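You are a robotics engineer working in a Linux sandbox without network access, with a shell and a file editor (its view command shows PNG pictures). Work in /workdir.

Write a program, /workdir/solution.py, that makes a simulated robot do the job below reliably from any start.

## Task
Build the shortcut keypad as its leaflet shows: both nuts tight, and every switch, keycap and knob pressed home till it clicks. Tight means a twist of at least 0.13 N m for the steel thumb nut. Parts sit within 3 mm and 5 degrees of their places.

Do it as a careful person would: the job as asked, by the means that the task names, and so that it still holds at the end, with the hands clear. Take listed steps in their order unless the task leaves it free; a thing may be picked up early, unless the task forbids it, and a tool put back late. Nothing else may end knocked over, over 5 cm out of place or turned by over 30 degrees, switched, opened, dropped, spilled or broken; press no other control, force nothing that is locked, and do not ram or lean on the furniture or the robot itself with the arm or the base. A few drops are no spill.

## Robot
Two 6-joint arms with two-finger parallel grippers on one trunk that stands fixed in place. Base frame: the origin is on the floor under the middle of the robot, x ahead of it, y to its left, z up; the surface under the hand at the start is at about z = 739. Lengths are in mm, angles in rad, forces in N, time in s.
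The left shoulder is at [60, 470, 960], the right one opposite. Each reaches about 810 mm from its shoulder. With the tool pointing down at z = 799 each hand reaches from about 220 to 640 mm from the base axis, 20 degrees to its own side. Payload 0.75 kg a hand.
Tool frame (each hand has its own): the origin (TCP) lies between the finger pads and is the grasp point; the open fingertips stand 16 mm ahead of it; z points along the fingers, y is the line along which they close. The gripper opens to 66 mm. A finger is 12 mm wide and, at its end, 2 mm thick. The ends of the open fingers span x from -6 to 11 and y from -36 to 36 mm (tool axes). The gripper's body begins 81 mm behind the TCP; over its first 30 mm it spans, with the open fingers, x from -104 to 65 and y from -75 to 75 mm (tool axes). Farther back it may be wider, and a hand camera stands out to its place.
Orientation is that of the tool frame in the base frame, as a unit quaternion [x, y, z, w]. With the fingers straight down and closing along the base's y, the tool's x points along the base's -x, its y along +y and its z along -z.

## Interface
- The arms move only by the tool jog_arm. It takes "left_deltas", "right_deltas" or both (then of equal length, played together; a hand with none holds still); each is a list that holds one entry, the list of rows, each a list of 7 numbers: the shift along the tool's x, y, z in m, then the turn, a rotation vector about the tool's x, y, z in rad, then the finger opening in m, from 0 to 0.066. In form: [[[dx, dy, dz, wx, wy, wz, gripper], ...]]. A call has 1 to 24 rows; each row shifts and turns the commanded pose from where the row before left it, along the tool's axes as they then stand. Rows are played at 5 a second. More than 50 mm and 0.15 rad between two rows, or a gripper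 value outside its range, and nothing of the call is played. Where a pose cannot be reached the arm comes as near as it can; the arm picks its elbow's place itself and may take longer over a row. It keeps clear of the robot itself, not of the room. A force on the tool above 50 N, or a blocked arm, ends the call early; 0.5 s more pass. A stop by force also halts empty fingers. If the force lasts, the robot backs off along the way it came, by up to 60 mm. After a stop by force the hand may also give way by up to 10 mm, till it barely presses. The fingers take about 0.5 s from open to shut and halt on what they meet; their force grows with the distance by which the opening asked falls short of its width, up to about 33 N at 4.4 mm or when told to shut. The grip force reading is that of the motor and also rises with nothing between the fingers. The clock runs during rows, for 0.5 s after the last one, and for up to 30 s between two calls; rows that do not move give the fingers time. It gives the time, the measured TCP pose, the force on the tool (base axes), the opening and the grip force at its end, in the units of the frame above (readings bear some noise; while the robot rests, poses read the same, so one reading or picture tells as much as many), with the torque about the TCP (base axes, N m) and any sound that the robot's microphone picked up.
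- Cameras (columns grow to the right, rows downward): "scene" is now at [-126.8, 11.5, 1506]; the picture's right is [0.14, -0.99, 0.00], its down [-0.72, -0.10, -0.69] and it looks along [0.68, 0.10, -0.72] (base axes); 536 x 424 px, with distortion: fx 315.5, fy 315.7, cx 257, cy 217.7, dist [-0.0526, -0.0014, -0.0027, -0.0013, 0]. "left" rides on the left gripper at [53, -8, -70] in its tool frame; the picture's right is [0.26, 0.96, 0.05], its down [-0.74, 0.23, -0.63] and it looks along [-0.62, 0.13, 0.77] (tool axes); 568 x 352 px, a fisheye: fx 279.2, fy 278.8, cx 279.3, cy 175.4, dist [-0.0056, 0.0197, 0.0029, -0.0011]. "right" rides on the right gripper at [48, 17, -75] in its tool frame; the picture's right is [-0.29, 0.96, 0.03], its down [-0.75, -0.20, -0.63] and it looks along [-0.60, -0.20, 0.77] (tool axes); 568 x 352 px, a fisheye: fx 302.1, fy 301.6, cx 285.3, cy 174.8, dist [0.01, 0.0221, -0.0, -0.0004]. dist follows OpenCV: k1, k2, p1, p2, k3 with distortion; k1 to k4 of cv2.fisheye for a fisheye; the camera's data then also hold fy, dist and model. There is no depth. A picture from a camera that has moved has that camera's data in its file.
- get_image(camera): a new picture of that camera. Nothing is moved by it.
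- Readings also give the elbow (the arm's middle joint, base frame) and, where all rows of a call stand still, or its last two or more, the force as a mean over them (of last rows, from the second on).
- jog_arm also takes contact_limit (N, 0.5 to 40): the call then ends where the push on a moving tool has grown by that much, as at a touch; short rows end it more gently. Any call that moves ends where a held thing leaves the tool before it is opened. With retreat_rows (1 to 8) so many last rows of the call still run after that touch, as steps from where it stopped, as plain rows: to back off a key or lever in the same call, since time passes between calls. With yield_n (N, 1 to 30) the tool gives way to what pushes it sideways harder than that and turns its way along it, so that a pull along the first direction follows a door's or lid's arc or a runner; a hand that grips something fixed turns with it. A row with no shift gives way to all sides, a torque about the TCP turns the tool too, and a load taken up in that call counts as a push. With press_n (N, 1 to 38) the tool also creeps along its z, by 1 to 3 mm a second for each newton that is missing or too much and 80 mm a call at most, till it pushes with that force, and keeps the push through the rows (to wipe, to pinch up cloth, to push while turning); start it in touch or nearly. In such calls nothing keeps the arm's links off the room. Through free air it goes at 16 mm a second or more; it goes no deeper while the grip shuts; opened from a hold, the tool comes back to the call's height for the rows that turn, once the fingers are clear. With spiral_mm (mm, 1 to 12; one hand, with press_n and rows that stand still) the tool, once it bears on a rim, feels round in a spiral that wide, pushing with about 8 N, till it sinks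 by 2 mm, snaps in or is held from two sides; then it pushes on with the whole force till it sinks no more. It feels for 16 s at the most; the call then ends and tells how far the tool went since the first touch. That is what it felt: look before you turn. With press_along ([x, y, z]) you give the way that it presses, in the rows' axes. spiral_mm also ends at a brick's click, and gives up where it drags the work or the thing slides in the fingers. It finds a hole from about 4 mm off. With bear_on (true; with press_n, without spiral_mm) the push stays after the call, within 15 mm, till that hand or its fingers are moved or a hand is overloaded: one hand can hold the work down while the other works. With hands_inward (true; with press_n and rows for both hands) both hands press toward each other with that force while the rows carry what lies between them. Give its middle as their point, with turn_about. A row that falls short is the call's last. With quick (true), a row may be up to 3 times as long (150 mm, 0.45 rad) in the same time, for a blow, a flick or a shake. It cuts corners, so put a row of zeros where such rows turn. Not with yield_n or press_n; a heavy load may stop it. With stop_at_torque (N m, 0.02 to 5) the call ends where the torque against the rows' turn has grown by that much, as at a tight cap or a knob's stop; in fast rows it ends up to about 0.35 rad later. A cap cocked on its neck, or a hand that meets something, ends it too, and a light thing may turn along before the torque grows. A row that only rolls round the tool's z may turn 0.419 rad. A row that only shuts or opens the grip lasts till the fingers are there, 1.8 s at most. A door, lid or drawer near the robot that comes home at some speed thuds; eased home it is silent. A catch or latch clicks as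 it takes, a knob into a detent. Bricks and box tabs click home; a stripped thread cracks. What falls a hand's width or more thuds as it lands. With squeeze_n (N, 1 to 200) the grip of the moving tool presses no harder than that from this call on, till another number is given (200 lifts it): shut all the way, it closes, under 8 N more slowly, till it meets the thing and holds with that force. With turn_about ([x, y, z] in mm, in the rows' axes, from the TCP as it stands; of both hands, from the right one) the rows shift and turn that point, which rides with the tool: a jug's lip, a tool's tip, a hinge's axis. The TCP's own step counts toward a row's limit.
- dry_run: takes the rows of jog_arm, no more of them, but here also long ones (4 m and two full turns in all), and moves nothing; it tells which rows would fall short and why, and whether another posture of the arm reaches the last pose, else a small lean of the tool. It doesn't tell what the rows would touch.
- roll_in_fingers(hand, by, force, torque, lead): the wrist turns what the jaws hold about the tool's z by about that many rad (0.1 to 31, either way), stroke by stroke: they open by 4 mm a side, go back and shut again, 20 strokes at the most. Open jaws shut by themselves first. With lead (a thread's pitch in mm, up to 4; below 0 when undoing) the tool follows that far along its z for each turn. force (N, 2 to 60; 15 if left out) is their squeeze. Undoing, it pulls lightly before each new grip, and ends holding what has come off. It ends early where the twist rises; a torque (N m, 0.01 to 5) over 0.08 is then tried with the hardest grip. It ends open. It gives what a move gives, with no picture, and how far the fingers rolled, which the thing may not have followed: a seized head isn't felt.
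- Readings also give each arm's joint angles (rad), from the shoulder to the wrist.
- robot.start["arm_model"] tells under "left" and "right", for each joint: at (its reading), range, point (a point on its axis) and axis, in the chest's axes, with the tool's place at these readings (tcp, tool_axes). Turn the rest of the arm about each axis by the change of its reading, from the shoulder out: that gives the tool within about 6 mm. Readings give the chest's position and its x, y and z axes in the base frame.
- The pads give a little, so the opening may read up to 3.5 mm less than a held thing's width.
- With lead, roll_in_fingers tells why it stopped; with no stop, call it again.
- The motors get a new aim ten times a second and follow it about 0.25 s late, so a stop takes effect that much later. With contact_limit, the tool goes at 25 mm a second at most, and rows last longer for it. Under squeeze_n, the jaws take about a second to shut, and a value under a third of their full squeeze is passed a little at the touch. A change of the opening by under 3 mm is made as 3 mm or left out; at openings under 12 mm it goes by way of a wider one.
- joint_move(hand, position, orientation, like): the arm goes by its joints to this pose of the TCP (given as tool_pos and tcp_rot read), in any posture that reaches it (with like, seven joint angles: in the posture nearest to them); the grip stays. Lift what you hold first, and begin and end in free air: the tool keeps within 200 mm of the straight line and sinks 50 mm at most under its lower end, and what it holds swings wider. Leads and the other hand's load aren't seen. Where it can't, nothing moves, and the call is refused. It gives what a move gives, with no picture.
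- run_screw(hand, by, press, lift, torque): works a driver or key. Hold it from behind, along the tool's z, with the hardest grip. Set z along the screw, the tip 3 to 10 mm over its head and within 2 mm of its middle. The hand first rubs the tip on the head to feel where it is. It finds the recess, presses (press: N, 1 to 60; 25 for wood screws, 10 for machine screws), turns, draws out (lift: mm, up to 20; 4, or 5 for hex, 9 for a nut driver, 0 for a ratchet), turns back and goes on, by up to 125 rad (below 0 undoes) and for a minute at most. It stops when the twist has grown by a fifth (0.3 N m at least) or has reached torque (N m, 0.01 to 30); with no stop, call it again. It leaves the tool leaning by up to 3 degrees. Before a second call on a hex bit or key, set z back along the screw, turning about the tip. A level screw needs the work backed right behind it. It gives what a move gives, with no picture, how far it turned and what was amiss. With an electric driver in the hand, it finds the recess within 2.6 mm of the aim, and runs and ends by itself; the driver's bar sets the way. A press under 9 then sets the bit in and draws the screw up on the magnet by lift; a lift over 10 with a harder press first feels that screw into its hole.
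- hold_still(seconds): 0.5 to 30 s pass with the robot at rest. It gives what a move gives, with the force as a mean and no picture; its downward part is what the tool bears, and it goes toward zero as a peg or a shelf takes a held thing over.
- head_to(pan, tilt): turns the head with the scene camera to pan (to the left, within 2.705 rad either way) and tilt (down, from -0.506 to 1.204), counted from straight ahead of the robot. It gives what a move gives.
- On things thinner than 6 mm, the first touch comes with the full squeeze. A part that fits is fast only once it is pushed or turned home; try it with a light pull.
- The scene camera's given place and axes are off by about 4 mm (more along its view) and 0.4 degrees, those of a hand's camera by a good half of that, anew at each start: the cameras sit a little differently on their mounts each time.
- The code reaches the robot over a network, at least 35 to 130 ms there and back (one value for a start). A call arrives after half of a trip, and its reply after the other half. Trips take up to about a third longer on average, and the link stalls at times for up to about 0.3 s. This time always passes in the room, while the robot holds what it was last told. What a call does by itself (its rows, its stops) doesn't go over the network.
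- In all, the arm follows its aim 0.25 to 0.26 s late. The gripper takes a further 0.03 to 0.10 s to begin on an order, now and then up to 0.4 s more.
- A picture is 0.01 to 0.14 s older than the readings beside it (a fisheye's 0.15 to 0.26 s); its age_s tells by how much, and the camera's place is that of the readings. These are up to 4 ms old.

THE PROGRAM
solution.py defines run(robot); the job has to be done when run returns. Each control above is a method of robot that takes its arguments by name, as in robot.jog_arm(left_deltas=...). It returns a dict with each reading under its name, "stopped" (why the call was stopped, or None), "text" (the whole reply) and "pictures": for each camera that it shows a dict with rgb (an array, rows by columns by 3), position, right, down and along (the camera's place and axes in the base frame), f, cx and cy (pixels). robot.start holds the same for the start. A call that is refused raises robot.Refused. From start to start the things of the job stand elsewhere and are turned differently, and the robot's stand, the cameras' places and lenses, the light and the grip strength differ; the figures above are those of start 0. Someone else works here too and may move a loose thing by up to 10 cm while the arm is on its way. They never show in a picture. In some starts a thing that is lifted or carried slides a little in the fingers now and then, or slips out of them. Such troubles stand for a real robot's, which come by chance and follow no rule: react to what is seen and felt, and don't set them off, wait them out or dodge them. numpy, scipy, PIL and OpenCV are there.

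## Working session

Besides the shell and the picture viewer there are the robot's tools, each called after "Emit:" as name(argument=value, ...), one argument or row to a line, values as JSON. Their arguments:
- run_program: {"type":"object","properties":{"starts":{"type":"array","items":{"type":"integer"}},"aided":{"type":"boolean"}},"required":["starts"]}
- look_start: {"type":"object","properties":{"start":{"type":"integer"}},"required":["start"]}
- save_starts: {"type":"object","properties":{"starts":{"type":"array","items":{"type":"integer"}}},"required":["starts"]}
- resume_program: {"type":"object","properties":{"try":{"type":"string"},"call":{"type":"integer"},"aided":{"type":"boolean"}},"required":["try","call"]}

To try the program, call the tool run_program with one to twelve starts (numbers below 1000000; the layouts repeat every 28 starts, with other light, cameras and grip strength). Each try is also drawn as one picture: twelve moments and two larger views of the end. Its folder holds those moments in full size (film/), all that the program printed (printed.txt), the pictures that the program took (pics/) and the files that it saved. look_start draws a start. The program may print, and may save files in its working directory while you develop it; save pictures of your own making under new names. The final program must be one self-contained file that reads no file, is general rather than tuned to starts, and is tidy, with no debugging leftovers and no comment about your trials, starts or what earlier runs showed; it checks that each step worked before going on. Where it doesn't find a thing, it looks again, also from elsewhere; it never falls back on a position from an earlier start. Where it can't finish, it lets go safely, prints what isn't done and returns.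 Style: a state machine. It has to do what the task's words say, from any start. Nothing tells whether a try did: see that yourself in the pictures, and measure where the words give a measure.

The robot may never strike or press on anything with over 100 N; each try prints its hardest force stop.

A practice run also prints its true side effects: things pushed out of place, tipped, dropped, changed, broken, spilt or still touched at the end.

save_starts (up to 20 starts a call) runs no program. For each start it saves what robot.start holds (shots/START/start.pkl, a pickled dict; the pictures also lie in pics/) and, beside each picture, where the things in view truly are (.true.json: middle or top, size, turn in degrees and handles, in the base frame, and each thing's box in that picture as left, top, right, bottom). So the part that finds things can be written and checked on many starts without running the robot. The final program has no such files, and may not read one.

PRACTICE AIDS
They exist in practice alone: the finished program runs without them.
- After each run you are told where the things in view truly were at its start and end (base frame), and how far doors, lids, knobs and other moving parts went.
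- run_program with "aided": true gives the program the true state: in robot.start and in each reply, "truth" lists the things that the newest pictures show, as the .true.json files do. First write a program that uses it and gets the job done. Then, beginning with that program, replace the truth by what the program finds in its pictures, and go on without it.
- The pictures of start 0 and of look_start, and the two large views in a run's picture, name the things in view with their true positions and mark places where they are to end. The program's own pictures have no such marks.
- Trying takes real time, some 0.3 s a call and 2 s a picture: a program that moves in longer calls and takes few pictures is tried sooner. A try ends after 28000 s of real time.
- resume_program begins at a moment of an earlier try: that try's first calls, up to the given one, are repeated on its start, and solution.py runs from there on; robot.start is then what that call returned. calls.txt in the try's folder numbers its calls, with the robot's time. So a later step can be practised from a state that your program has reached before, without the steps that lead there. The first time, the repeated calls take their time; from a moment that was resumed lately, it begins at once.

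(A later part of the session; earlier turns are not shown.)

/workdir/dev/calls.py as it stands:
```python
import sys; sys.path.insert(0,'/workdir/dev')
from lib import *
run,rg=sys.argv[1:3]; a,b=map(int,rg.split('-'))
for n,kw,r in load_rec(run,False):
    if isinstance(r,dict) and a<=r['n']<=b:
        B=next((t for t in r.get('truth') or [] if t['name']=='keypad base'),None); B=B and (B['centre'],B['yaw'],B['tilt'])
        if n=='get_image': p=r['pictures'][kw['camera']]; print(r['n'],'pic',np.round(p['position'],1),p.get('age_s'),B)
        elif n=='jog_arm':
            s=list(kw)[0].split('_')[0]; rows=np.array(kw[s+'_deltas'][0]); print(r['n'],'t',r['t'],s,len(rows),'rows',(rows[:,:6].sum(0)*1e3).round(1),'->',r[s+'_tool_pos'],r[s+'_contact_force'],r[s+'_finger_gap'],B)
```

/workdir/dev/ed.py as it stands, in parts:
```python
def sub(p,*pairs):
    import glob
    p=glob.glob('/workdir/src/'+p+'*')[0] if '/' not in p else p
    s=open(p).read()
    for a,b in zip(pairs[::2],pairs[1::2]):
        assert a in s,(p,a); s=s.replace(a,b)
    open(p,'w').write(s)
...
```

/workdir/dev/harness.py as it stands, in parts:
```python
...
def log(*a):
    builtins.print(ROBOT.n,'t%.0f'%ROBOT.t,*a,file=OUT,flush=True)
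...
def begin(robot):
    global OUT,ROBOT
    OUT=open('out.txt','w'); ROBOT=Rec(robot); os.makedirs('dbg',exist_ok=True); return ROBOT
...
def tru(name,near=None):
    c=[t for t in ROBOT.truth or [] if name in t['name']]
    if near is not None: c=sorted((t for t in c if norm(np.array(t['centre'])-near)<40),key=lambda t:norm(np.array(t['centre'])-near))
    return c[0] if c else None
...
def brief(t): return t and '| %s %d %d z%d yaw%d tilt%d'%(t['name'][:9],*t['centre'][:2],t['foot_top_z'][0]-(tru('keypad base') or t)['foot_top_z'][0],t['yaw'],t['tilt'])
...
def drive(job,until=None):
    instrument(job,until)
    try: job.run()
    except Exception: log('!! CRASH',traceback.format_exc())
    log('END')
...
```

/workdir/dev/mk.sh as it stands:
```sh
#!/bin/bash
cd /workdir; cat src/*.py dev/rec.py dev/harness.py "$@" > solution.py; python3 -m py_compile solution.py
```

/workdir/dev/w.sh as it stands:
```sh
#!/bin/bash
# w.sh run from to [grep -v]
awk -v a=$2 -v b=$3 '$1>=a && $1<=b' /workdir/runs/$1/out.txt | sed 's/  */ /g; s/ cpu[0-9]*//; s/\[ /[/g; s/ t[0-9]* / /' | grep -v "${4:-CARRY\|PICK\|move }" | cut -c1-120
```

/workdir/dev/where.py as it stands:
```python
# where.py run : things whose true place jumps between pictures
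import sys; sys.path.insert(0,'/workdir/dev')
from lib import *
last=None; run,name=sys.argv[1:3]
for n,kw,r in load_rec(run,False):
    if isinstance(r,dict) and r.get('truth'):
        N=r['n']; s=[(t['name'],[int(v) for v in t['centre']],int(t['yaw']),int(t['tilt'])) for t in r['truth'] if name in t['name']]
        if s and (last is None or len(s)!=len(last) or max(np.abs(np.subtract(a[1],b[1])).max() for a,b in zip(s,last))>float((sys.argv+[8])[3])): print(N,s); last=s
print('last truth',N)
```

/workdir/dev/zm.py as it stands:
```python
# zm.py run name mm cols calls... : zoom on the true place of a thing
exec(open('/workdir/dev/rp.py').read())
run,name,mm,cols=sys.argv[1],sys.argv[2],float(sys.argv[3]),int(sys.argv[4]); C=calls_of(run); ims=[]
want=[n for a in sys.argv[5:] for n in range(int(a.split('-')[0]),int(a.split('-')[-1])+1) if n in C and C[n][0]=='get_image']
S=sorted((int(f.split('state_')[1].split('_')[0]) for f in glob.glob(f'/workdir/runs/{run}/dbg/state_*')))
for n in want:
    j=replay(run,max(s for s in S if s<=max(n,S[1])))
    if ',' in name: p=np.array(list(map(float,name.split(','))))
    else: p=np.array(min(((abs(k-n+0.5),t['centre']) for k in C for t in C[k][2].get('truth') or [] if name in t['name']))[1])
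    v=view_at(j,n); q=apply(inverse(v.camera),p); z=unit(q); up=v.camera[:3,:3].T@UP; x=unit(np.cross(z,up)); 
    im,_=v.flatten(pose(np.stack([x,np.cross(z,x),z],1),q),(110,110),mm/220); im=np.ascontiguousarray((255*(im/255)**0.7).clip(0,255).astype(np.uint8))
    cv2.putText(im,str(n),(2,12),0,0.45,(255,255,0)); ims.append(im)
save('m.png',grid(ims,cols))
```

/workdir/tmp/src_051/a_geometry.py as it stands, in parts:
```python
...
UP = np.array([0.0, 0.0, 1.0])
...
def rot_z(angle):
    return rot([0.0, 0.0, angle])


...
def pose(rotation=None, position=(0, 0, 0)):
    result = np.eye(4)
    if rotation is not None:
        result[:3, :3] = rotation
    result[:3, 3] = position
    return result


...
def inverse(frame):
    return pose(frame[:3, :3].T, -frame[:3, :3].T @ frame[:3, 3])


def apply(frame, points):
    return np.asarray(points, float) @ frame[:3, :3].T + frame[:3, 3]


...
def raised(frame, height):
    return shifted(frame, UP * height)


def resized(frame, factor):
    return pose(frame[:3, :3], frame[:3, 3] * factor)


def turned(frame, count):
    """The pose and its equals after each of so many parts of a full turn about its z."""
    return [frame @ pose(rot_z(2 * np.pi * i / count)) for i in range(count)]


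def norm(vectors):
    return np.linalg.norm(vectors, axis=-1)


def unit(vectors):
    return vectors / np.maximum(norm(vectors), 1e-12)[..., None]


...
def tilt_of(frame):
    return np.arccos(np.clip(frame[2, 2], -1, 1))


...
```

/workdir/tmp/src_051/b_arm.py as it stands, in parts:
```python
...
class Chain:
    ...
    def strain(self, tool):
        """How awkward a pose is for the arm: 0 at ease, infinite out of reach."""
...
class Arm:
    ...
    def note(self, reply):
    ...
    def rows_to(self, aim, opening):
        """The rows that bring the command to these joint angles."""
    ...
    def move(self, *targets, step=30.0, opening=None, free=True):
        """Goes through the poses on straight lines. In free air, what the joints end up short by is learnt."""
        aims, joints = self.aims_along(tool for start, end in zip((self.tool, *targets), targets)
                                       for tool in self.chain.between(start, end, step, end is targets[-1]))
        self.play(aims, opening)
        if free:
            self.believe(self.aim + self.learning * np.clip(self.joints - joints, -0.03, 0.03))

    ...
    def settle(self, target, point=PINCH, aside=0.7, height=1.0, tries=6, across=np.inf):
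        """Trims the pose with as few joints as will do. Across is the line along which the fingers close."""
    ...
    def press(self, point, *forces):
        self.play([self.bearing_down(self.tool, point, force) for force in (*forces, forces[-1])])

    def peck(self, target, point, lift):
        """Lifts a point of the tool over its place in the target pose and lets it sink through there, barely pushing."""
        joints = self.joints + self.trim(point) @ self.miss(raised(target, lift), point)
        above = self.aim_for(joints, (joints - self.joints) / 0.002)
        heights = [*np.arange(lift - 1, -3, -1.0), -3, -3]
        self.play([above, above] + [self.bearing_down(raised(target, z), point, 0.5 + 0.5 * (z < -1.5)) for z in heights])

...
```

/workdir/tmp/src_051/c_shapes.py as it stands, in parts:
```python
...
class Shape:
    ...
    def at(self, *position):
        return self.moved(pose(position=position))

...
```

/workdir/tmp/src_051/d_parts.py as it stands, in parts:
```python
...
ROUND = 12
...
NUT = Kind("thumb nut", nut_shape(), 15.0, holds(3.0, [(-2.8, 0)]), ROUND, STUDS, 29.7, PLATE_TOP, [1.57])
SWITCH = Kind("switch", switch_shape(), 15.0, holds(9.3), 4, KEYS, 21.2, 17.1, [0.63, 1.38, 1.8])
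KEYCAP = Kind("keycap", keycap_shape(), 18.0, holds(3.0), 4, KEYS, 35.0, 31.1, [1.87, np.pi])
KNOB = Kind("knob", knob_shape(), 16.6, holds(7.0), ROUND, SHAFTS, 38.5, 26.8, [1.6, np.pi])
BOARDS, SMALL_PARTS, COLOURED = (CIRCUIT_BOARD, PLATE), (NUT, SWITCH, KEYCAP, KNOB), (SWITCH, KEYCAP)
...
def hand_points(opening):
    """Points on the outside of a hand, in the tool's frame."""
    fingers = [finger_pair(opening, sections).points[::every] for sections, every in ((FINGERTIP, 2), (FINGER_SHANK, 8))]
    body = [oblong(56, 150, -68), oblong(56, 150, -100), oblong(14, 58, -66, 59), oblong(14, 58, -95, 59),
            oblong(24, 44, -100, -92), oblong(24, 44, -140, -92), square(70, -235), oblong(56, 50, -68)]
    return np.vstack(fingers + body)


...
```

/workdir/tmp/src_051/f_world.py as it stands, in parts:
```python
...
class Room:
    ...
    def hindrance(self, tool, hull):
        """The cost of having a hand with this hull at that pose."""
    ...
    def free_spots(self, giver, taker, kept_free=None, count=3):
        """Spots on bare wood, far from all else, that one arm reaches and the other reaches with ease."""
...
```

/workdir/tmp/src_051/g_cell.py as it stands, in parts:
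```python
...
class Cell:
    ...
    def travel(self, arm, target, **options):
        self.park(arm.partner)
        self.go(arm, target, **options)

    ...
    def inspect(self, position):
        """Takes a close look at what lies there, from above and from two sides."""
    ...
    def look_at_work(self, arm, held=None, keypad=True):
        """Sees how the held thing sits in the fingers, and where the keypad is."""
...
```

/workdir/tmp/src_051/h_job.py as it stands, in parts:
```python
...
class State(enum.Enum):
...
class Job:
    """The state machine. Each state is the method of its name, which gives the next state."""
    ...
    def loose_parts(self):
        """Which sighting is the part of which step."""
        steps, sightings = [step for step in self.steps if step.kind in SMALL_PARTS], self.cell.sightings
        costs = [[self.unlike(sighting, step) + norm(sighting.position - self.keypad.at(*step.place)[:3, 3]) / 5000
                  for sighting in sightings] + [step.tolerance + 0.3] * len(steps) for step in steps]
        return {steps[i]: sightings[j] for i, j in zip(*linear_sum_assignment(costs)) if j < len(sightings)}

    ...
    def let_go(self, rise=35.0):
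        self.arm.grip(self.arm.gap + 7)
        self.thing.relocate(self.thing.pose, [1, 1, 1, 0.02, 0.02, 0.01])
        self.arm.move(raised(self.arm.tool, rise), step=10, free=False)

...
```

```bash
cd /workdir && dev/w.sh 051_start53 998 1112 | cut -c1-150; python3 dev/where.py 051_start53 'white key s'; python3 dev/where.py 051_start53 'green key s'; python3 dev/where.py 051_start53 'yellow key s'; python3 dev/calls.py 051_start53 1090-1104 | cut -c1-140
```

```text
998 inspect switch 0.70 tip0.0 [560.8 422.8 1. ] col3 0.73
998 PLAN left direct lean -0.20 at [566. 423. 761.] hind 1.02
1000 fit part s0.49 v1.00 m0.2 [0.1 -0.1 0.8 -0. 0. -0.2]
1007 gap 13.3
1009 at [400.8 -116.7 29.7 0.2 0.6 -90.1] None
1010 >> heard: thud | stopped in row 13 (left hand): the held thing left the tool; the commanded pose is now the measure
1010 !! switch 3: the left arm was stopped: stopped in row 13 (left hand): the held thing left the tool; the commanded p
1010 RECOVER switch 3
1022 inspect thumb nut 0.83 tip0.0 [472. 92.4 24.1] col1 0.10
1022 FIND switch 3
1022 SURVEY switch 3
1076 parts 14 of 99 missing [] worst 1.12 scale 0.925
1076 FIND switch 3
1083 inspect switch 0.72 tip1.4 [413.4 188.8 -0.2] col3 0.53
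1083 PLAN left via [369. 297.] lean -0.40 at [421. 183. 756.] hind 0.02
1091 gap 13.3
1093 at [871.2 -300.2 -262.7 -146.3 5.6 97.1] | yellow ke 408 192 z-1 yaw-35 tilt76
1093 SET_DOWN switch 3
1096 at [948.5 -369.7 -221.1 -53. -0.1 72.8] None
1101 unsettled [-0.36 0.06 0.57 -0. ]
1109 inspect switch 0.44 tip0.0 [359.1 279.2 -1.1] col7 1.46
1109 FIND switch 3
1109 SURVEY switch 3
0 [('white key switch', [317, 247, 743], 43, 0)]
1360 [('white key switch', [334, 27, 756], 31, 1)]
1362 [('white key switch', [336, 23, 743], 31, 0)]
1367 [('white key switch', [353, 33, 742], -148, 134)]
1797 [('white key switch', [340, 25, 742], 21, 76)]
last truth 2078
0 [('green key switch', [307, 201, 743], -8, 0)]
1210 [('green key switch', [362, 150, 742], -13, 36)]
1255 [('green key switch', [442, 3, 788], -90, 1)]
1256 [('green key switch', [442, 3, 773], -90, 1)]
1258 [('green key switch', [445, 3, 764], -90, 1)]
last truth 2078
0 [('yellow key switch', [461, 133, 743], -67, 0)]
198 [('yellow key switch', [461, 134, 767], -67, 0)]
200 [('yellow key switch', [555, 427, 756], 0, 1)]
202 [('yellow key switch', [555, 427, 745], 0, 1)]
1016 [('yellow key switch', [408, 192, 742], -35, 76)]
1153 [('yellow key switch', [354, 284, 742], 60, 134)]
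last truth 2078
1090 t 1833.4 left 2 rows [ -0.2   1.5 -12.2  -2.2 -23.4  -3.3] -> [418.1, 190.7, 753.9] [2.6, -2.3, -0.9] 27.8 None
1091 t 1834.4 left 1 rows [0. 0. 0. 0. 0. 0.] -> [418.2, 190.7, 753.9] [-1.8, 1.2, -0.1] 13.3 None
1092 t 1836.0 left 5 rows [ 12.6   1.2 -31.1   2.2 -10.4  -0.3] -> [418.2, 190.5, 777.7] [9.9, -8.0, -5.4] 13.3 None
1093 pic [396.8 188.4 862.1] 0.223 None
1094 t 1840.9 left 21 rows [ 138.2  -30.    44.8   -2.7 -498.5 1544.6] -> [358.4, 297.1, 770.2] [1.4, -0.1, 3.5] 13.3 None
1095 t 1841.7 left 1 rows [0. 0. 0. 0. 0. 0.] -> [358.4, 297.1, 770.1] [1.3, -0.1, 3.3] 13.3 None
1096 pic [387.2 360.3 823.2] 0.208 None
1097 t 1843.2 left 4 rows [ 2.9  4.4  9.6 -8.6  1.7  5.8] -> [358.3, 296.8, 759.3] [-5.0, 2.3, 4.0] 13.3 None
1098 t 1845.7 left 9 rows [ 1.5 -4.9  7.5 12.2 -0.4 -3.5] -> [359.3, 297.5, 756.4] [-1.5, 2.0, 9.4] 13.3 None
1099 t 1846.7 left 2 rows [ -2.7   7.9 -16.  -33.3   9.7  10.9] -> [359.4, 297.8, 756.2] [3.3, -0.9, -6.5] 13.3 None
1100 t 1847.7 left 2 rows [-0.5  0.2 -0.2 -0.8 -1.2  3.6] -> [359.6, 297.4, 756.6] [3.8, -1.0, -6.7] 13.3 None
1101 t 1848.8 left 2 rows [ 0.1 -0.2 -0.1  1.3  2.3 -2.2] -> [359.6, 297.4, 756.6] [2.8, -1.4, -4.5] 13.3 None
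1102 t 1849.7 left 1 rows [0. 0. 0. 0. 0. 0.] -> [359.6, 297.1, 756.7] [3.3, -2.8, -5.1] 20.4 None
1103 t 1851.5 left 6 rows [ -9.5   2.5 -34.2  -7.1   2.3   2.4] -> [359.2, 297.0, 790.1] [-1.0, -0.1, -7.0] 20.4 None
1104 t 1853.5 left 7 rows [  12.7  -17.9  -31.4 -122.9   60.  -464.4] -> [356.7, 321.9, 821.6] [8.6, -3.1, -4.6] 65.9 None
```

```bash
cd /workdir && dev/w.sh 051_start53 1335 1380 | cut -c1-150;  python3 dev/calls.py 051_start53 1358-1374 | cut -c1-140; sed -n 20,140p src/d_parts.py
```

```text
1335 at [-0.1 -0. 19.2 0.6 0.3 0. ] | blue key 441 -40 z19 yaw0 tilt2
1335 ROCK switch 6
1336 PRESS switch 6
1337 press 8 [0.3 0.5 18.1 0.6 0.2 -0.5] [1.1, -1.4, 10.4]
1338 press 14 [0.4 0.7 18.1 0.7 0.2 -0.4] [2.5, -2.6, 14.6]
1339 >> heard: snap
1339 press 20 [0.6 0.6 17.4 0.8 0.3 -0.4] [1.5, -3.2, 18.7]
1340 press 1.0 [0.2 0.7 17.1 0.8 0.2 -0.5] [0.6, -1.6, 4.8]
1342 CHECK switch 6
1342 sits [-1. -1. 16.3 -0.1 1.5 179.5] | blue key 440 -40 z17 yaw-1 tilt0
1342 FIND switch 7
1349 inspect switch 0.80 tip0.0 [323. 244.5 -0.2] col7 0.28
1349 PLAN left via [341. 21.] lean 0.00 at [326. 242. 761.] hind 0.03
1356 gap 12.2
1358 at [-199. -636.9 -773.3 -0.1 -0.3 102.3] | white key 317 247 z0 yaw43 tilt0
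1358 SET_DOWN switch 7
1360 at [-105. -436.2 -784.9 -0.5 0.4 90.7] | white key 334 27 z14 yaw31 tilt1
1365 unsettled [-0.67 0.34 -1.71 0. ]
1373 inspect knob 0.33 tip1.6 [357.9 29.5 -4.4] col1 1.06
1373 FIND switch 7
1380 inspect keycap -0.06 tip0.0 [764.4 284.4 -3.5] col1 2.12
1358 pic [280.7 278.3 855.2] 0.201 None
1359 t 2277.8 left 16 rows [-190.3 -111.4   15.9   -9.    35.2  201.7] -> [339.3, 28.1, 771.1] [-3.2, 6.8, 2.5] 12.2 None
1360 pic [306.5  63.3 843.6] 0.218 ([455.0, 5.0, 748.0], -91.0, 0)
1361 t 2279.4 left 4 rows [ -5.4   2.    7.7  -0.4 -16.    1.7] -> [341.0, 25.3, 762.6] [-6.7, 9.6, 3.0] 12.2 ([455.0, 5.0, 748.0], -91.0, 0
1362 t 2281.8 left 9 rows [ 5.7 -1.2 11.1  0.5 20.1 -1.3] -> [342.1, 24.7, 757.9] [2.0, -3.6, 9.1] 12.2 ([455.0, 5.0, 748.0], -91.0, 0)
1363 t 2282.8 left 2 rows [-10.5   1.7 -29.4  -3.7 -52.8  -0.7] -> [341.6, 25.0, 757.7] [1.4, -2.7, -5.7] 12.2 ([455.0, 5.0, 748.0], -91.0, 
1364 t 2283.7 left 2 rows [-0.8  0.2 -0.5 -2.3 -4.2 -0.5] -> [342.1, 24.0, 760.3] [3.7, -6.0, -4.6] 12.2 ([455.0, 5.0, 748.0], -91.0, 0)
1365 t 2284.7 left 2 rows [ 8.9 -1.1 23.4  2.8 44.8  0.9] -> [342.7, 24.4, 760.4] [-0.8, 3.8, 2.8] 12.2 ([455.0, 5.0, 748.0], -91.0, 0)
1366 t 2285.7 left 1 rows [0. 0. 0. 0. 0. 0.] -> [342.9, 24.6, 760.4] [-1.7, 3.1, 2.4] 19.2 ([455.0, 5.0, 748.0], -91.0, 0)
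1367 t 2287.5 left 6 rows [ -8.4   2.8 -61.2  -4.  -49.4  -1.9] -> [342.6, 23.4, 794.5] [-1.0, 1.4, -5.2] 19.2 ([455.0, 5.0, 748.0], -91.0, 
1368 t 2290.3 left 11 rows [  28.1    2.6  -21.5  122.6 -200.7 1072.8] -> [344.9, 48.5, 819.9] [7.9, -10.8, -3.3] 65.9 ([455.0, 5.0, 748.0],
1369 pic [371.8 107.3 878.4] 0.232 ([455.0, 5.0, 748.0], -91.0, 0)
1370 t 2293.4 left 12 rows [  -28.6    -3.5    14.7   -25.9   314.6 -1126.1] -> [341.7, 15.7, 823.6] [-9.5, 16.3, 0.2] 65.9 ([455.0, 5.0, 74
1371 pic [311.3  43.2 900.6] 0.214 ([455.0, 5.0, 748.0], -91.0, 0)
1372 t 2296.5 left 12 rows [   15.6    -7.7   -18.3   -75.6  -331.4 -1111.2] -> [323.3, 17.5, 821.3] [5.2, -11.0, -3.4] 65.9 ([455.0, 5.0, 7
1373 pic [257.6   1.2 876.7] 0.206 None
1374 t 2303.3 left 21 rows [ -66.3  575.7   51.8  326.2 -163.   989.4] -> [688.6, 372.8, 818.2] [-20.3, 0.4, 1.7] 65.9 None
                    cylinder(4.8, 9.3, 20.9, corners=9, step=3))
    return union(solid(oblong(224, 58.1, 0.4), oblong(224, 58.1, 1.6), step=4), *(encoder.at(*at, 0) for at in SHAFTS),
                 *(mark(circle(3.7, 1.6, *at, 8), 3) for at in (*KEYS, *STUDS)))


def plate_holes():
    return union(*(mark(square(13.8, 5, *at), 3.5) for at in KEYS), *(mark(square(12.8, 5, *at), 3.5) for at in SHAFTS))


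def plate_shape():
    return union(solid(oblong(224, 58.1, 0), oblong(224, 58.1, 5), step=5), plate_holes(),
                 *(mark(circle(3.7, 5, *at, 8), 3) for at in STUDS))


def switch_shape():
    return union(cylinder(3.2, 0, 3.4, corners=8), solid(square(12.6, 3.4), square(13.7, 4.4), square(13.7, 7.8), step=1.6),
                 solid(square(15.65, 7.8), square(11.9, 14.3)), solid(square(5.6, 14.3), square(5.6, 17.6)),
                 mark(circle(2.4, 17.6, corners=8)))


def keycap_shape():
    return union(solid(square(18, 0), square(17.6, 3), square(15.45, 9.7)), solid(square(6, -0.05), square(6, 1)))


def nut_shape():
    return union(cylinder(14.85, 0, 9.9, corners=32), cylinder(3.9, -0.05, 9.95, corners=16))


def knob_shape():
    return union(solid(circle(17.1, 0, corners=32), circle(16.2, 15, corners=32), step=1.5), cylinder(5.5, -0.05, 1))


class Lie:
    """A way for a part to rest: its pose over the level frame under it, and how it can be held then."""

    def __init__(self, kind, tip):
        self.kind, self.tip, self.stands = kind, tip, tip < 1
        points = kind.shape.points @ rot([0, tip, 0]).T
        low, high = points.min(0), points.max(0)
        self.pose = pose(rot([0, tip, 0]), [-(low[0] + high[0]) / 2, 0, -low[2]]) if tip else pose()
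        self.shape = kind.shape.moved(self.pose)
        on_side = 0 < tip < 3
        self.symmetry = 1 if on_side else kind.symmetry
        if self.stands:
            self.holds = kind.holds + [hold @ pose(rot_z(np.pi)) for hold in kind.holds if on_side]
        else:
            self.holds = turned(inverse(self.pose) @ pose(position=0.3 * (high - low) * UP), 1 + on_side)
        yaws = [0] if self.symmetry == ROUND else np.arange(0, 2 * np.pi / self.symmetry - 0.01, np.pi / 16)
        self.yaw_ranges = np.array_split(yaws, 1 + on_side * (1 + 2 * self.stands))

    def righted(self):
        """The poses in which the part can be put down, if possible nearer to upright, each with its cost."""
        rest = [lie for lie in self.kind.lies if lie.tip <= max(0, self.tip - 0.7)][-1]
        tilts = [0] if self.stands or self.kind is SWITCH else spaced(0.4, 0.2)
        return [(2 * abs(tilt), raised(rest.pose @ pose(rot([0, tilt, 0])), 8 * abs(tilt))) for tilt in tilts] + [(2, self.pose)]


class Kind:
    """A kind of part. Rim and home are its heights over the bench where it first meets its seat, and when it is fitted."""

    def __init__(self, name, shape, width, holds, symmetry, places, rim, home, tips=()):
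        self.name, self.shape, self.width, self.holds, self.symmetry = name, shape, width, holds, symmetry
        self.places, self.rim, self.home = places, rim, home
        self.height = shape.points[:, 2].max()
        self.lies = [Lie(self, tip) for tip in (0, *tips)]


def holds(height, places=((0, 0),), turns=1):
    return [hold for at in places for hold in turned(pose(position=[*at, height]), turns)]


ROUND = 12
CIRCUIT_BOARD = Kind("circuit board", circuit_board_shape(), 10.8, holds(2.9, SHAFTS, 4), 1, [(0, 0)], 29.7, 18.0)
PLATE = Kind("switch plate", plate_shape(), 58.1, holds(-0.5, [(0, 0), (-30, 0), (30, 0)], 2), 1, [(0, 0)], 29.7, 19.6)
NUT = Kind("thumb nut", nut_shape(), 15.0, holds(3.0, [(-2.8, 0)]), ROUND, STUDS, 29.7, PLATE_TOP, [1.57])
SWITCH = Kind("switch", switch_shape(), 15.0, holds(9.3), 4, KEYS, 21.2, 17.1, [0.63, 1.38, 1.8])
KEYCAP = Kind("keycap", keycap_shape(), 18.0, holds(3.0), 4, KEYS, 35.0, 31.1, [1.87, np.pi])
KNOB = Kind("knob", knob_shape(), 16.6, holds(7.0), ROUND, SHAFTS, 38.5, 26.8, [1.6, np.pi])
BOARDS, SMALL_PARTS, COLOURED = (CIRCUIT_BOARD, PLATE), (NUT, SWITCH, KEYCAP, KNOB), (SWITCH, KEYCAP)


def finger_pair(gap, sections):
    """Two mirrored solids over cross sections (z, x from, x to, y from, y to), y counted from the pad."""
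    return union(*(solid(*(oblong(x1 - x0, y1 - y0, z, (x0 + x1) / 2, side * (gap + y0 + y1) / 2)
                           for z, x0, x1, y0, y1 in sections), step=1.5) for side in (-1, 1)))


FINGERTIP = ((-14, -11.4, 14.8, 2.7, 14.3), (15.7, -1.1, 8.8, 0, 1.6))
FINGER_SHANK = ((-62, -28, 25, 6, 36), (-14, -11.4, 14.8, 2.7, 14.3))
FINGER_ROOT = ((-75, -30, 21, 12, 42), (-46, -20, 21, 12, 40), (-34, -15, 18, 12, 33))


def hand_points(opening):
    """Points on the outside of a hand, in the tool's frame."""
    fingers = [finger_pair(opening, sections).points[::every] for sections, every in ((FINGERTIP, 2), (FINGER_SHANK, 8))]
    body = [oblong(56, 150, -68), oblong(56, 150, -100), oblong(14, 58, -66, 59), oblong(14, 58, -95, 59),
            oblong(24, 44, -100, -92), oblong(24, 44, -140, -92), square(70, -235), oblong(56, 50, -68)]
    return np.vstack(fingers + body)


MODEM_SIZE, MODEM_PLACE = np.array([87.0, 100.0, 60.0]), (415, 45, 0)      # the place is rough, counted from the leaflet
LEAFLET_SLOPE = 1.07
LEAFLET_HEIGHT, LEAFLET_DEPTH = 0.71, 0.44         # as the next two, in widths of the leaflet
DRAWING_PLACE, DRAWING_SCALE = np.array([0.3167, 0.105, 0.0]), 0.001247


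def leaflet_shape(width):
    """The sheet and its darker pictures, about the middle of its lower edge."""
    slanted = np.array([[-0.146, 0.005, 0], [0.126, -0.054, 0], [0.146, -0.003, 0], [-0.119, 0.054, 0]])
    outlines = (oblong(1, LEAFLET_HEIGHT, 0, y=LEAFLET_HEIGHT / 2), slanted + [-0.321, 0.515, 0],
                slanted * [1, 1.12, 1] + [-0.002, 0.117, 0], slanted * [0.94, 0.82, 1] + [-0.002, 0.543, 0],
                oblong(235.6, 67.6, 0) * DRAWING_SCALE + DRAWING_PLACE)
    return union(*(mark(outline * width, 8) for outline in outlines))


def drawing_shape():
    """The leaflet's drawing of the keypad from above."""
    return union(mark(oblong(235.6, 67.6, 0), 5), *(mark(square(16.5, 0, *at), 5) for at in KEYS),
                 *(mark(circle(17, 0, *at), 5) for at in SHAFTS))
```

```bash
cd /workdir && cat dev/ed.py && cat > tmp/e.py <<'E'
exec(open('dev/ed.py').read())
sub('d_parts','[0.63, 1.38, 1.8])','[0.63, 1.36, 1.8, 2.335])')
E
python3 tmp/e.py && cat > dev/ex20.py <<'E'


import random
RNG=random.Random(1); CY=[0,0]
def raw(arm,opening,n=1,**k):
    rows=[r for _ in range(n) for r in arm.rows_to(arm.aim,opening)]
    r=ROBOT.jog_arm(**{arm.side+'_deltas':[rows]},**k); arm.note(r)
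def set_down(self):
    cell, arm, thing = self.cell, self.arm, self.thing
    cell.travel(arm, raised(self.target @ inverse(thing.frame), 15))
    cell.look_at_work(arm, thing, False)
    tool, point = self.target @ inverse(thing.frame), thing.frame[:3, 3]
    arm.move(raised(tool, 3), step=5)
    arm.peck(tool, point, 3)
    v=CY[1]%4; CY[1]+=1; z0=thing.pose[2,3]; g0=arm.gap
    if v in (0,1): arm.settle(raised(arm.tool, 0.8), point, 1.5, 0.5, 3)
    if v==3: arm.press(point,-0.3)
    dz=thing.pose[2,3]-z0
    if v: raw(arm,0,2,squeeze_n=1)
    position = thing.pose[:3, 3]; mid=apply(thing.pose,thing.shape.points.mean(0)); t0=tilt_of(thing.pose); g1=arm.gap
    self.let_go()
    if v: raw(arm,arm.opening,squeeze_n=200)
    s=cell.inspect(position); P=s.best.frame@s.best.lie.pose
    log('## REL v%d'%v,self.step.kind.name,'z%.1f dz%.1f gap %.1f %.1f'%(z0-self.target[2,3],dz,g0,g1),'tilt %.0f -> %.0f'%(np.degrees(t0),np.degrees(tilt_of(P))),'moved %.0f'%norm((apply(P,thing.shape.points.mean(0))-mid)[:2]),brief(tru(self.step.kind.name,mid)))
    self.step.setbacks += 0.5
    return State.RECOVER if self.target is self.source else State.CHOOSE
Job.set_down=set_down
def until(j):
    if j.state is State.CHOOSE and j.steps[0].kind in BOARDS:
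        sw=[s for s in j.steps if s.kind is SWITCH]; L=j.loose_parts()
        sw.sort(key=lambda s:L[s].position[0] if s in L else 999)
        j.steps=sw+[s for s in j.steps if s.kind in (NUT,KEYCAP,KNOB)]
        for s in j.steps: s.setbacks=0.01
    if ROBOT.n>800: return True
    if j.state is State.CHOOSE and j.step.setbacks>=6 and j.step is j.steps[0]:
        log('## GAVE UP',j.step); j.step.setbacks=0.01; j.steps.append(j.steps.pop(0))
    if j.state is State.CARRY:
        log('## READY',j.step,j.step.setbacks); j.step.setbacks=0.01; CY[0]+=1
        arm,kind=j.arm,j.step.kind; lie=kind.lies[CY[0]%2]
        opts=[at@resized(lie.pose,j.keypad.scale)@pose(rot_z(np.pi/2*q)) for spot in j.room.free_spots(arm,arm) for at in turned(pose(position=spot),ROUND) for q in range(4)]
        hull=hand_points(30)
        def cost(t):
            tool=t@inverse(j.thing.frame)
            return arm.chain.strain(tool)+j.room.hindrance(tool,hull)+5*abs(tool[2,1])+0.5*np.arccos(-tool[2,2])**2+0.7*abs(t[:2,2]@unit(t[:3,3]-arm.chain.shoulder)[:2])
        j.target=min(opts,key=cost); j.direct=False
        return State.SET_DOWN
def run(robot):
    drive(Job(begin(robot)), until)
E
dev/mk.sh dev/ex20.py
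```

```text
def sub(p,*pairs):
    import glob
    p=glob.glob('/workdir/src/'+p+'*')[0] if '/' not in p else p
    s=open(p).read()
    for a,b in zip(pairs[::2],pairs[1::2]):
        assert a in s,(p,a); s=s.replace(a,b)
    open(p,'w').write(s)
def block(p,start,end,new):
    import glob
    p=glob.glob('/workdir/src/'+p+'*')[0]
    s=open(p).read(); a=s.index(start); b=s.index(end,a+1); open(p,'w').write(s[:a]+new+s[b:])
```

Emit:
run_program(
  starts=[53,54],
  aided=true,
)

```text
start 53: the program ran to its end; ended at 1381 s after 801 calls; force stops 0; side effects: kp switch white is still touched; picture: runs/052_start53/film.png
truly, at the start (base frame, mm): keypad base middle [554.0, 31.0, 748.0], turned -88.0 degrees; keypad circuit board middle [396.0, 149.0, 754.0], turned -96.0 degrees; switch plate middle [371.0, -95.0, 746.0], turned 88.0 degrees; steel thumb nut middle [534.0, -273.0, 739.0], turned 103.0 degrees; steel thumb nut middle [502.0, -123.0, 739.0], turned -129.0 degrees; pink key switch middle [636.0, 310.0, 743.0], turned -105.0 degrees; orange key switch middle [329.0, 308.0, 743.0], turned 89.0 degrees; yellow key switch middle [461.0, 133.0, 743.0], turned -67.0 degrees; green key switch middle [307.0, 201.0, 743.0], turned -8.0 degrees; red key switch middle [602.0, 328.0, 743.0], turned 154.0 degrees; blue key switch middle [488.0, 329.0, 743.0], turned -174.0 degrees; white key switch middle [317.0, 247.0, 743.0], turned 43.0 degrees; pink keycap middle [370.0, 57.0, 739.0], turned 15.0 degrees; orange keycap middle [473.0, -8.0, 739.0], turned 11.0 degrees; yellow keycap middle [599.0, -193.0, 739.0], turned 143.0 degrees; green keycap middle [453.0, -160.0, 739.0], turned 24.0 degrees
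truly, at the end (base frame, mm): keypad base middle [554.0, 31.0, 748.0], turned -88.0 degrees; keypad circuit board middle [396.0, 149.0, 754.0], turned -96.0 degrees; switch plate middle [371.0, -95.0, 746.0], turned 88.0 degrees; steel thumb nut middle [534.0, -273.0, 739.0], turned 103.0 degrees; pink key switch middle [636.0, 310.0, 743.0], turned -105.0 degrees; green key switch middle [378.0, 302.0, 742.0], turned 60.0 degrees; red key switch middle [602.0, 328.0, 743.0], turned 154.0 degrees; blue key switch middle [488.0, 329.0, 743.0], turned -174.0 degrees; white key switch middle [386.0, -368.0, 766.0], turned -59.0 degrees; black knob middle [432.0, 291.0, 742.0], turned -9.0 degrees; blue network lead middle [509.0, -389.0, 737.0]; green shorts middle [410.0, 534.0, 762.0], its own corners (two of the hem, then the upper outer ends) [[366.0, 561.0, 736.0], [402.0, 451.0, 736.0], [446.0, 492.0, 738.0], [465.0, 527.0, 736.0]], the middle of its top edge [522.0, 518.0, 754.0], 23% lying open; power lead middle [483.0, -529.0, 737.0]; blue network plug middle [581.0, -363.0, 740.0], turned -87.0 degrees; board rest middle [368.0, -91.0, 739.0], turned -84.0 degrees; board rest middle [392.0, 172.0, 739.0], turned -92.0 degrees

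start 54: the program ran to its end; ended at 1332 s after 806 calls; force stops 0; side effects: none; picture: runs/052_start54/film.png
truly, at the start (base frame, mm): keypad base middle [459.0, 48.0, 760.0], turned 110.0 degrees; keypad circuit board middle [367.0, -110.0, 755.0], turned -78.0 degrees; switch plate middle [301.0, 243.0, 765.0], turned 98.0 degrees; steel thumb nut middle [388.0, -246.0, 750.0], turned -80.0 degrees; steel thumb nut middle [524.0, -162.0, 750.0], turned 96.0 degrees; green key switch middle [503.0, 208.0, 754.0], turned -150.0 degrees; orange key switch middle [323.0, 78.0, 754.0], turned 177.0 degrees; yellow key switch middle [416.0, 326.0, 754.0], turned -101.0 degrees; red key switch middle [397.0, 235.0, 754.0], turned 103.0 degrees; blue key switch middle [562.0, 336.0, 754.0], turned -151.0 degrees; pink key switch middle [365.0, 277.0, 754.0], turned 24.0 degrees; white key switch middle [492.0, 327.0, 759.0], turned 158.0 degrees; green keycap middle [386.0, 41.0, 750.0], turned -5.0 degrees; orange keycap middle [453.0, -236.0, 750.0], turned 133.0 degrees; yellow keycap middle [602.0, -281.0, 750.0], turned 16.0 degrees; red keycap middle [485.0, -157.0, 750.0], turned -75.0 degrees
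truly, at the end (base frame, mm): keypad base middle [459.0, 48.0, 760.0], turned 110.0 degrees; keypad circuit board middle [367.0, -110.0, 755.0], turned -78.0 degrees; switch plate middle [301.0, 243.0, 765.0], turned 98.0 degrees; steel thumb nut middle [388.0, -246.0, 750.0], turned -80.0 degrees; green key switch middle [503.0, 208.0, 754.0], turned -150.0 degrees; orange key switch middle [343.0, 69.0, 752.0], turned 121.0 degrees; yellow key switch middle [310.0, 33.0, 753.0], turned 120.0 degrees; pink key switch middle [367.0, 226.0, 752.0], turned 27.0 degrees; white key switch middle [492.0, 327.0, 759.0], turned 158.0 degrees; green keycap middle [386.0, 41.0, 750.0], turned -5.0 degrees; orange keycap middle [453.0, -236.0, 750.0], turned 133.0 degrees; red keycap middle [485.0, -157.0, 750.0], turned -75.0 degrees; black knob middle [564.0, 33.0, 753.0], turned -76.0 degrees; board rest middle [322.0, 203.0, 749.0], turned -81.0 degrees; blue network lead middle [479.0, -401.0, 748.0]; board rest middle [302.0, 241.0, 758.0], turned -79.0 degrees
```

```bash
cd /workdir; for s in 53 54; do grep '##\|!!' runs/052_start$s/out.txt | grep -v READY | cut -d' ' -f1,3- | cut -c1-150; done
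```

```text
124 ## REL v0 switch z-0.2 dz0.5 gap 12.6 12.6 tilt 0 -> 0 moved 0 | green key 331 200 z1 yaw-30 tilt0
157 ## REL v1 switch z-0.2 dz0.3 gap 13.3 14.1 tilt 36 -> 36 moved 0 | green key 371 293 z-3 yaw-120 tilt36
197 ## REL v2 switch z-0.3 dz0.0 gap 13.3 14.1 tilt 0 -> 0 moved 1 | green key 331 200 z1 yaw-29 tilt0
229 ## REL v3 switch z0.1 dz-0.1 gap 13.3 14.1 tilt 36 -> 36 moved 1 | green key 371 292 z-3 yaw-120 tilt36
263 ## REL v0 switch z-1.4 dz0.4 gap 13.3 13.3 tilt 1 -> 0 moved 0 | green key 333 199 z1 yaw-30 tilt0
296 ## REL v1 switch z2.3 dz-0.1 gap 11.8 12.9 tilt 36 -> 92 moved 11 | green key 378 302 z-3 yaw60 tilt134
520 ## GAVE UP switch 4
555 ## REL v2 switch z0.7 dz0.0 gap 13.3 14.1 tilt 0 -> 0 moved 1 | white key 442 -62 z1 yaw121 tilt0
589 ## REL v3 switch z-1.0 dz-0.0 gap 13.3 14.1 tilt 0 -> 0 moved 1 | white key 389 -390 z1 yaw-179 tilt0
604 !! switch 7: the right arm was stopped: stopped in row 5 (right hand): the held thing left the tool; the commanded pose is now the measured one
651 !! switch 7: no hand gets at it
785 ## REL v0 switch z-1.0 dz0.3 gap 13.3 13.3 tilt 36 -> 36 moved 1 | white key 386 -368 z-3 yaw-59 tilt36
125 ## REL v0 switch z1.3 dz2.3 gap 12.9 12.9 tilt 36 -> 103 moved 9 | orange ke 343 69 z-2 yaw121 tilt101
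216 ## REL v1 switch z-0.3 dz1.6 gap 14.2 15.1 tilt 0 -> 0 moved 1 | yellow ke 309 33 z0 yaw-149 tilt0
248 ## REL v2 switch z-0.2 dz0.0 gap 14.0 15.0 tilt 36 -> 36 moved 1 | yellow ke 309 34 z-4 yaw32 tilt36
282 ## REL v3 switch z1.9 dz-0.4 gap 12.9 13.8 tilt 0 -> 0 moved 0 | yellow ke 513 156 z0 yaw-29 tilt0
313 ## REL v0 switch z-0.4 dz1.7 gap 14.2 14.2 tilt 37 -> 36 moved 7 | yellow ke 303 32 z-4 yaw9 tilt36
347 ## REL v1 switch z1.1 dz0.2 gap 14.2 15.1 tilt 0 -> 0 moved 0 | yellow ke 387 327 z0 yaw61 tilt0
378 ## REL v2 switch z-0.5 dz0.0 gap 14.2 15.1 tilt 36 -> 36 moved 1 | yellow ke 309 34 z-4 yaw-59 tilt36
414 ## REL v3 switch z1.7 dz-0.3 gap 13.0 13.8 tilt 0 -> 0 moved 1 | yellow ke 388 326 z0 yaw61 tilt0
445 ## REL v0 switch z-0.5 dz0.6 gap 14.2 14.2 tilt 36 -> 103 moved 10 | yellow ke 319 38 z-2 yaw-57 tilt101
484 ## REL v1 switch z1.8 dz1.0 gap 14.2 15.0 tilt 36 -> 103 moved 9 | yellow ke 392 334 z-2 yaw-29 tilt101
516 ## REL v2 switch z1.3 dz0.0 gap 14.2 15.1 tilt 36 -> 36 moved 1 | yellow ke 389 326 z-4 yaw-29 tilt36
548 ## REL v3 switch z-0.3 dz-0.3 gap 14.2 15.0 tilt 0 -> 0 moved 0 | yellow ke 387 327 z0 yaw60 tilt0
580 ## REL v0 switch z-0.6 dz0.2 gap 14.2 14.2 tilt 36 -> 36 moved 1 | yellow ke 312 33 z-4 yaw-58 tilt36
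615 ## REL v1 switch z0.2 dz0.7 gap 14.2 15.1 tilt 0 -> 0 moved 0 | yellow ke 387 327 z0 yaw61 tilt0
645 ## REL v2 switch z-0.9 dz0.0 gap 14.2 15.1 tilt 36 -> 36 moved 1 | yellow ke 310 34 z-4 yaw-59 tilt36
678 ## REL v3 switch z0.5 dz-0.2 gap 13.0 13.5 tilt 0 -> 103 moved 14 | yellow ke 400 318 z-2 yaw54 tilt101
708 ## REL v0 switch z-0.8 dz0.6 gap 14.2 14.2 tilt 36 -> 36 moved 1 | yellow ke 310 34 z-4 yaw-59 tilt36
740 ## REL v1 switch z-1.0 dz1.1 gap 14.2 15.0 tilt 36 -> 36 moved 1 | yellow ke 309 34 z-4 yaw121 tilt36
774 ## REL v2 switch z0.6 dz0.0 gap 14.0 15.3 tilt 0 -> 0 moved 0 | yellow ke 387 327 z0 yaw-119 tilt0
806 ## REL v3 switch z-0.9 dz0.4 gap 14.2 15.0 tilt 37 -> 36 moved 1 | yellow ke 310 33 z-4 yaw120 tilt36
```

```bash
cd /workdir && dev/w.sh 052_start53 290 520 | grep -v "fit \|unsettled" | cut -c1-120 | head -30; dev/w.sh 052_start53 600 790 | grep -v "fit \|unsettled" | cut -c1-120 | head -40; python3 dev/zm.py 052_start53 382,299,742 45 6 290-296; cp tmp/m.png tmp/m1.png;  python3 dev/zm.py 051_start53 358,281,742 45 6 1104-1109; cp tmp/m.png tmp/m2.png; python3 dev/zm.py 051_start53 358,30,742 45 6 1368-1373; python3 -c "
import cv2,numpy as np
cv2.imwrite('tmp/m.png',np.vstack([cv2.imread('tmp/'+f)[:,:660] for f in ('m1.png','m2.png','m.png')]))"
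```

```text
296 inspect knob 0.39 tip1.6 [384.3 299.7 -3.1] col1 0.88
296 ## REL v1 switch z2.3 dz-0.1 gap 11.8 12.9 tilt 36 -> 92 moved 11 | green key 378 302 z-3 yaw60 tilt134
296 FIND switch 4
296 SURVEY switch 4
349 parts 16 of 75 missing ['switch 4', 'keycap 1'] worst 0.92 scale 0.925
349 FIND switch 4
349 SURVEY switch 4
401 parts 16 of 78 missing ['switch 5', 'keycap 1'] worst 0.68 scale 0.925
401 FIND switch 4
407 inspect knob 0.38 tip1.6 [383.9 299.6 -1.6] col1 0.96
407 SURVEY switch 4
461 parts 17 of 88 missing ['keycap 1'] worst 1.29 scale 0.925
461 FIND switch 4
468 inspect knob 0.34 tip1.6 [384. 299.8 -1.9] col1 1.06
468 SURVEY switch 4
520 parts 15 of 88 missing ['switch 4', 'switch 2', 'keycap 1'] worst 0.69 scale 0.925
520 ## GAVE UP switch 4
520 FIND switch 7
603 gap 13.3
604 >> stopped in row 5 (right hand): the held thing left the tool; the commanded pose is now the measured one
604 !! switch 7: the right arm was stopped: stopped in row 5 (right hand): the held thing left the tool; the commanded p
604 RECOVER switch 7
618 inspect switch 0.01 tip0.0 [378.6 -406.8 4.3] col1 2.06
618 FIND switch 7
624 inspect switch 0.37 tip2.3 [773.6 -379.5 -2.5] col7 1.00
631 inspect keycap -0.02 tip3.1 [769.4 290. 1.6] col1 2.02
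638 inspect switch 0.19 tip0.0 [770.5 -439.2 -3.9] col7 1.40
644 inspect thumb nut 0.28 tip1.6 [798.3 -416.7 6.1] col1 1.44
651 inspect knob 0.14 tip0.0 [410.3 431.2 4. ] col1 1.87
651 !! switch 7: no hand gets at it
651 RECOVER switch 7
657 FIND switch 7
664 inspect thumb nut 0.28 tip0.0 [776.4 -393.6 5. ] col1 1.05
671 inspect thumb nut 0.18 tip1.6 [427.4 439.9 -0.8] col1 1.75
679 inspect knob 0.01 tip0.0 [205.7 -53. 4.2] col1 2.10
686 inspect thumb nut 0.09 tip0.0 [731.5 -450. 10.4] col1 1.60
693 inspect knob 0.34 tip1.6 [384. 299.5 -1.6] col1 1.01
700 inspect switch 0.25 tip2.3 [763. -339.9 1.1] col7 1.23
700 SURVEY switch 7
751 parts 16 of 78 missing ['keycap 1', 'switch 4'] worst 0.85 scale 0.925
751 FIND switch 7
758 inspect switch 0.76 tip1.8 [347.7 -392.7 -1.2] col7 0.29
758 PLAN right via [392. -375.] lean -0.60 at [359. -390. 754.] hind 0.00
766 gap 13.3
768 at [546.1 -45.8 -515.4 13.1 65.4 -4.3] | white key 345 -389 z23 yaw16 tilt101
768 SET_DOWN switch 7
771 at [600.4 -55.9 -494.8 -52. 0.2 72.2] | white key 386 -367 z13 yaw-59 tilt36
785 inspect switch 0.74 tip0.6 [388.2 -371.8 -1.1] col7 0.36
785 ## REL v0 switch z-1.0 dz0.3 gap 13.3 13.3 tilt 36 -> 36 moved 1 | white key 386 -368 z-3 yaw-59 tilt36
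785 FIND switch 7
```

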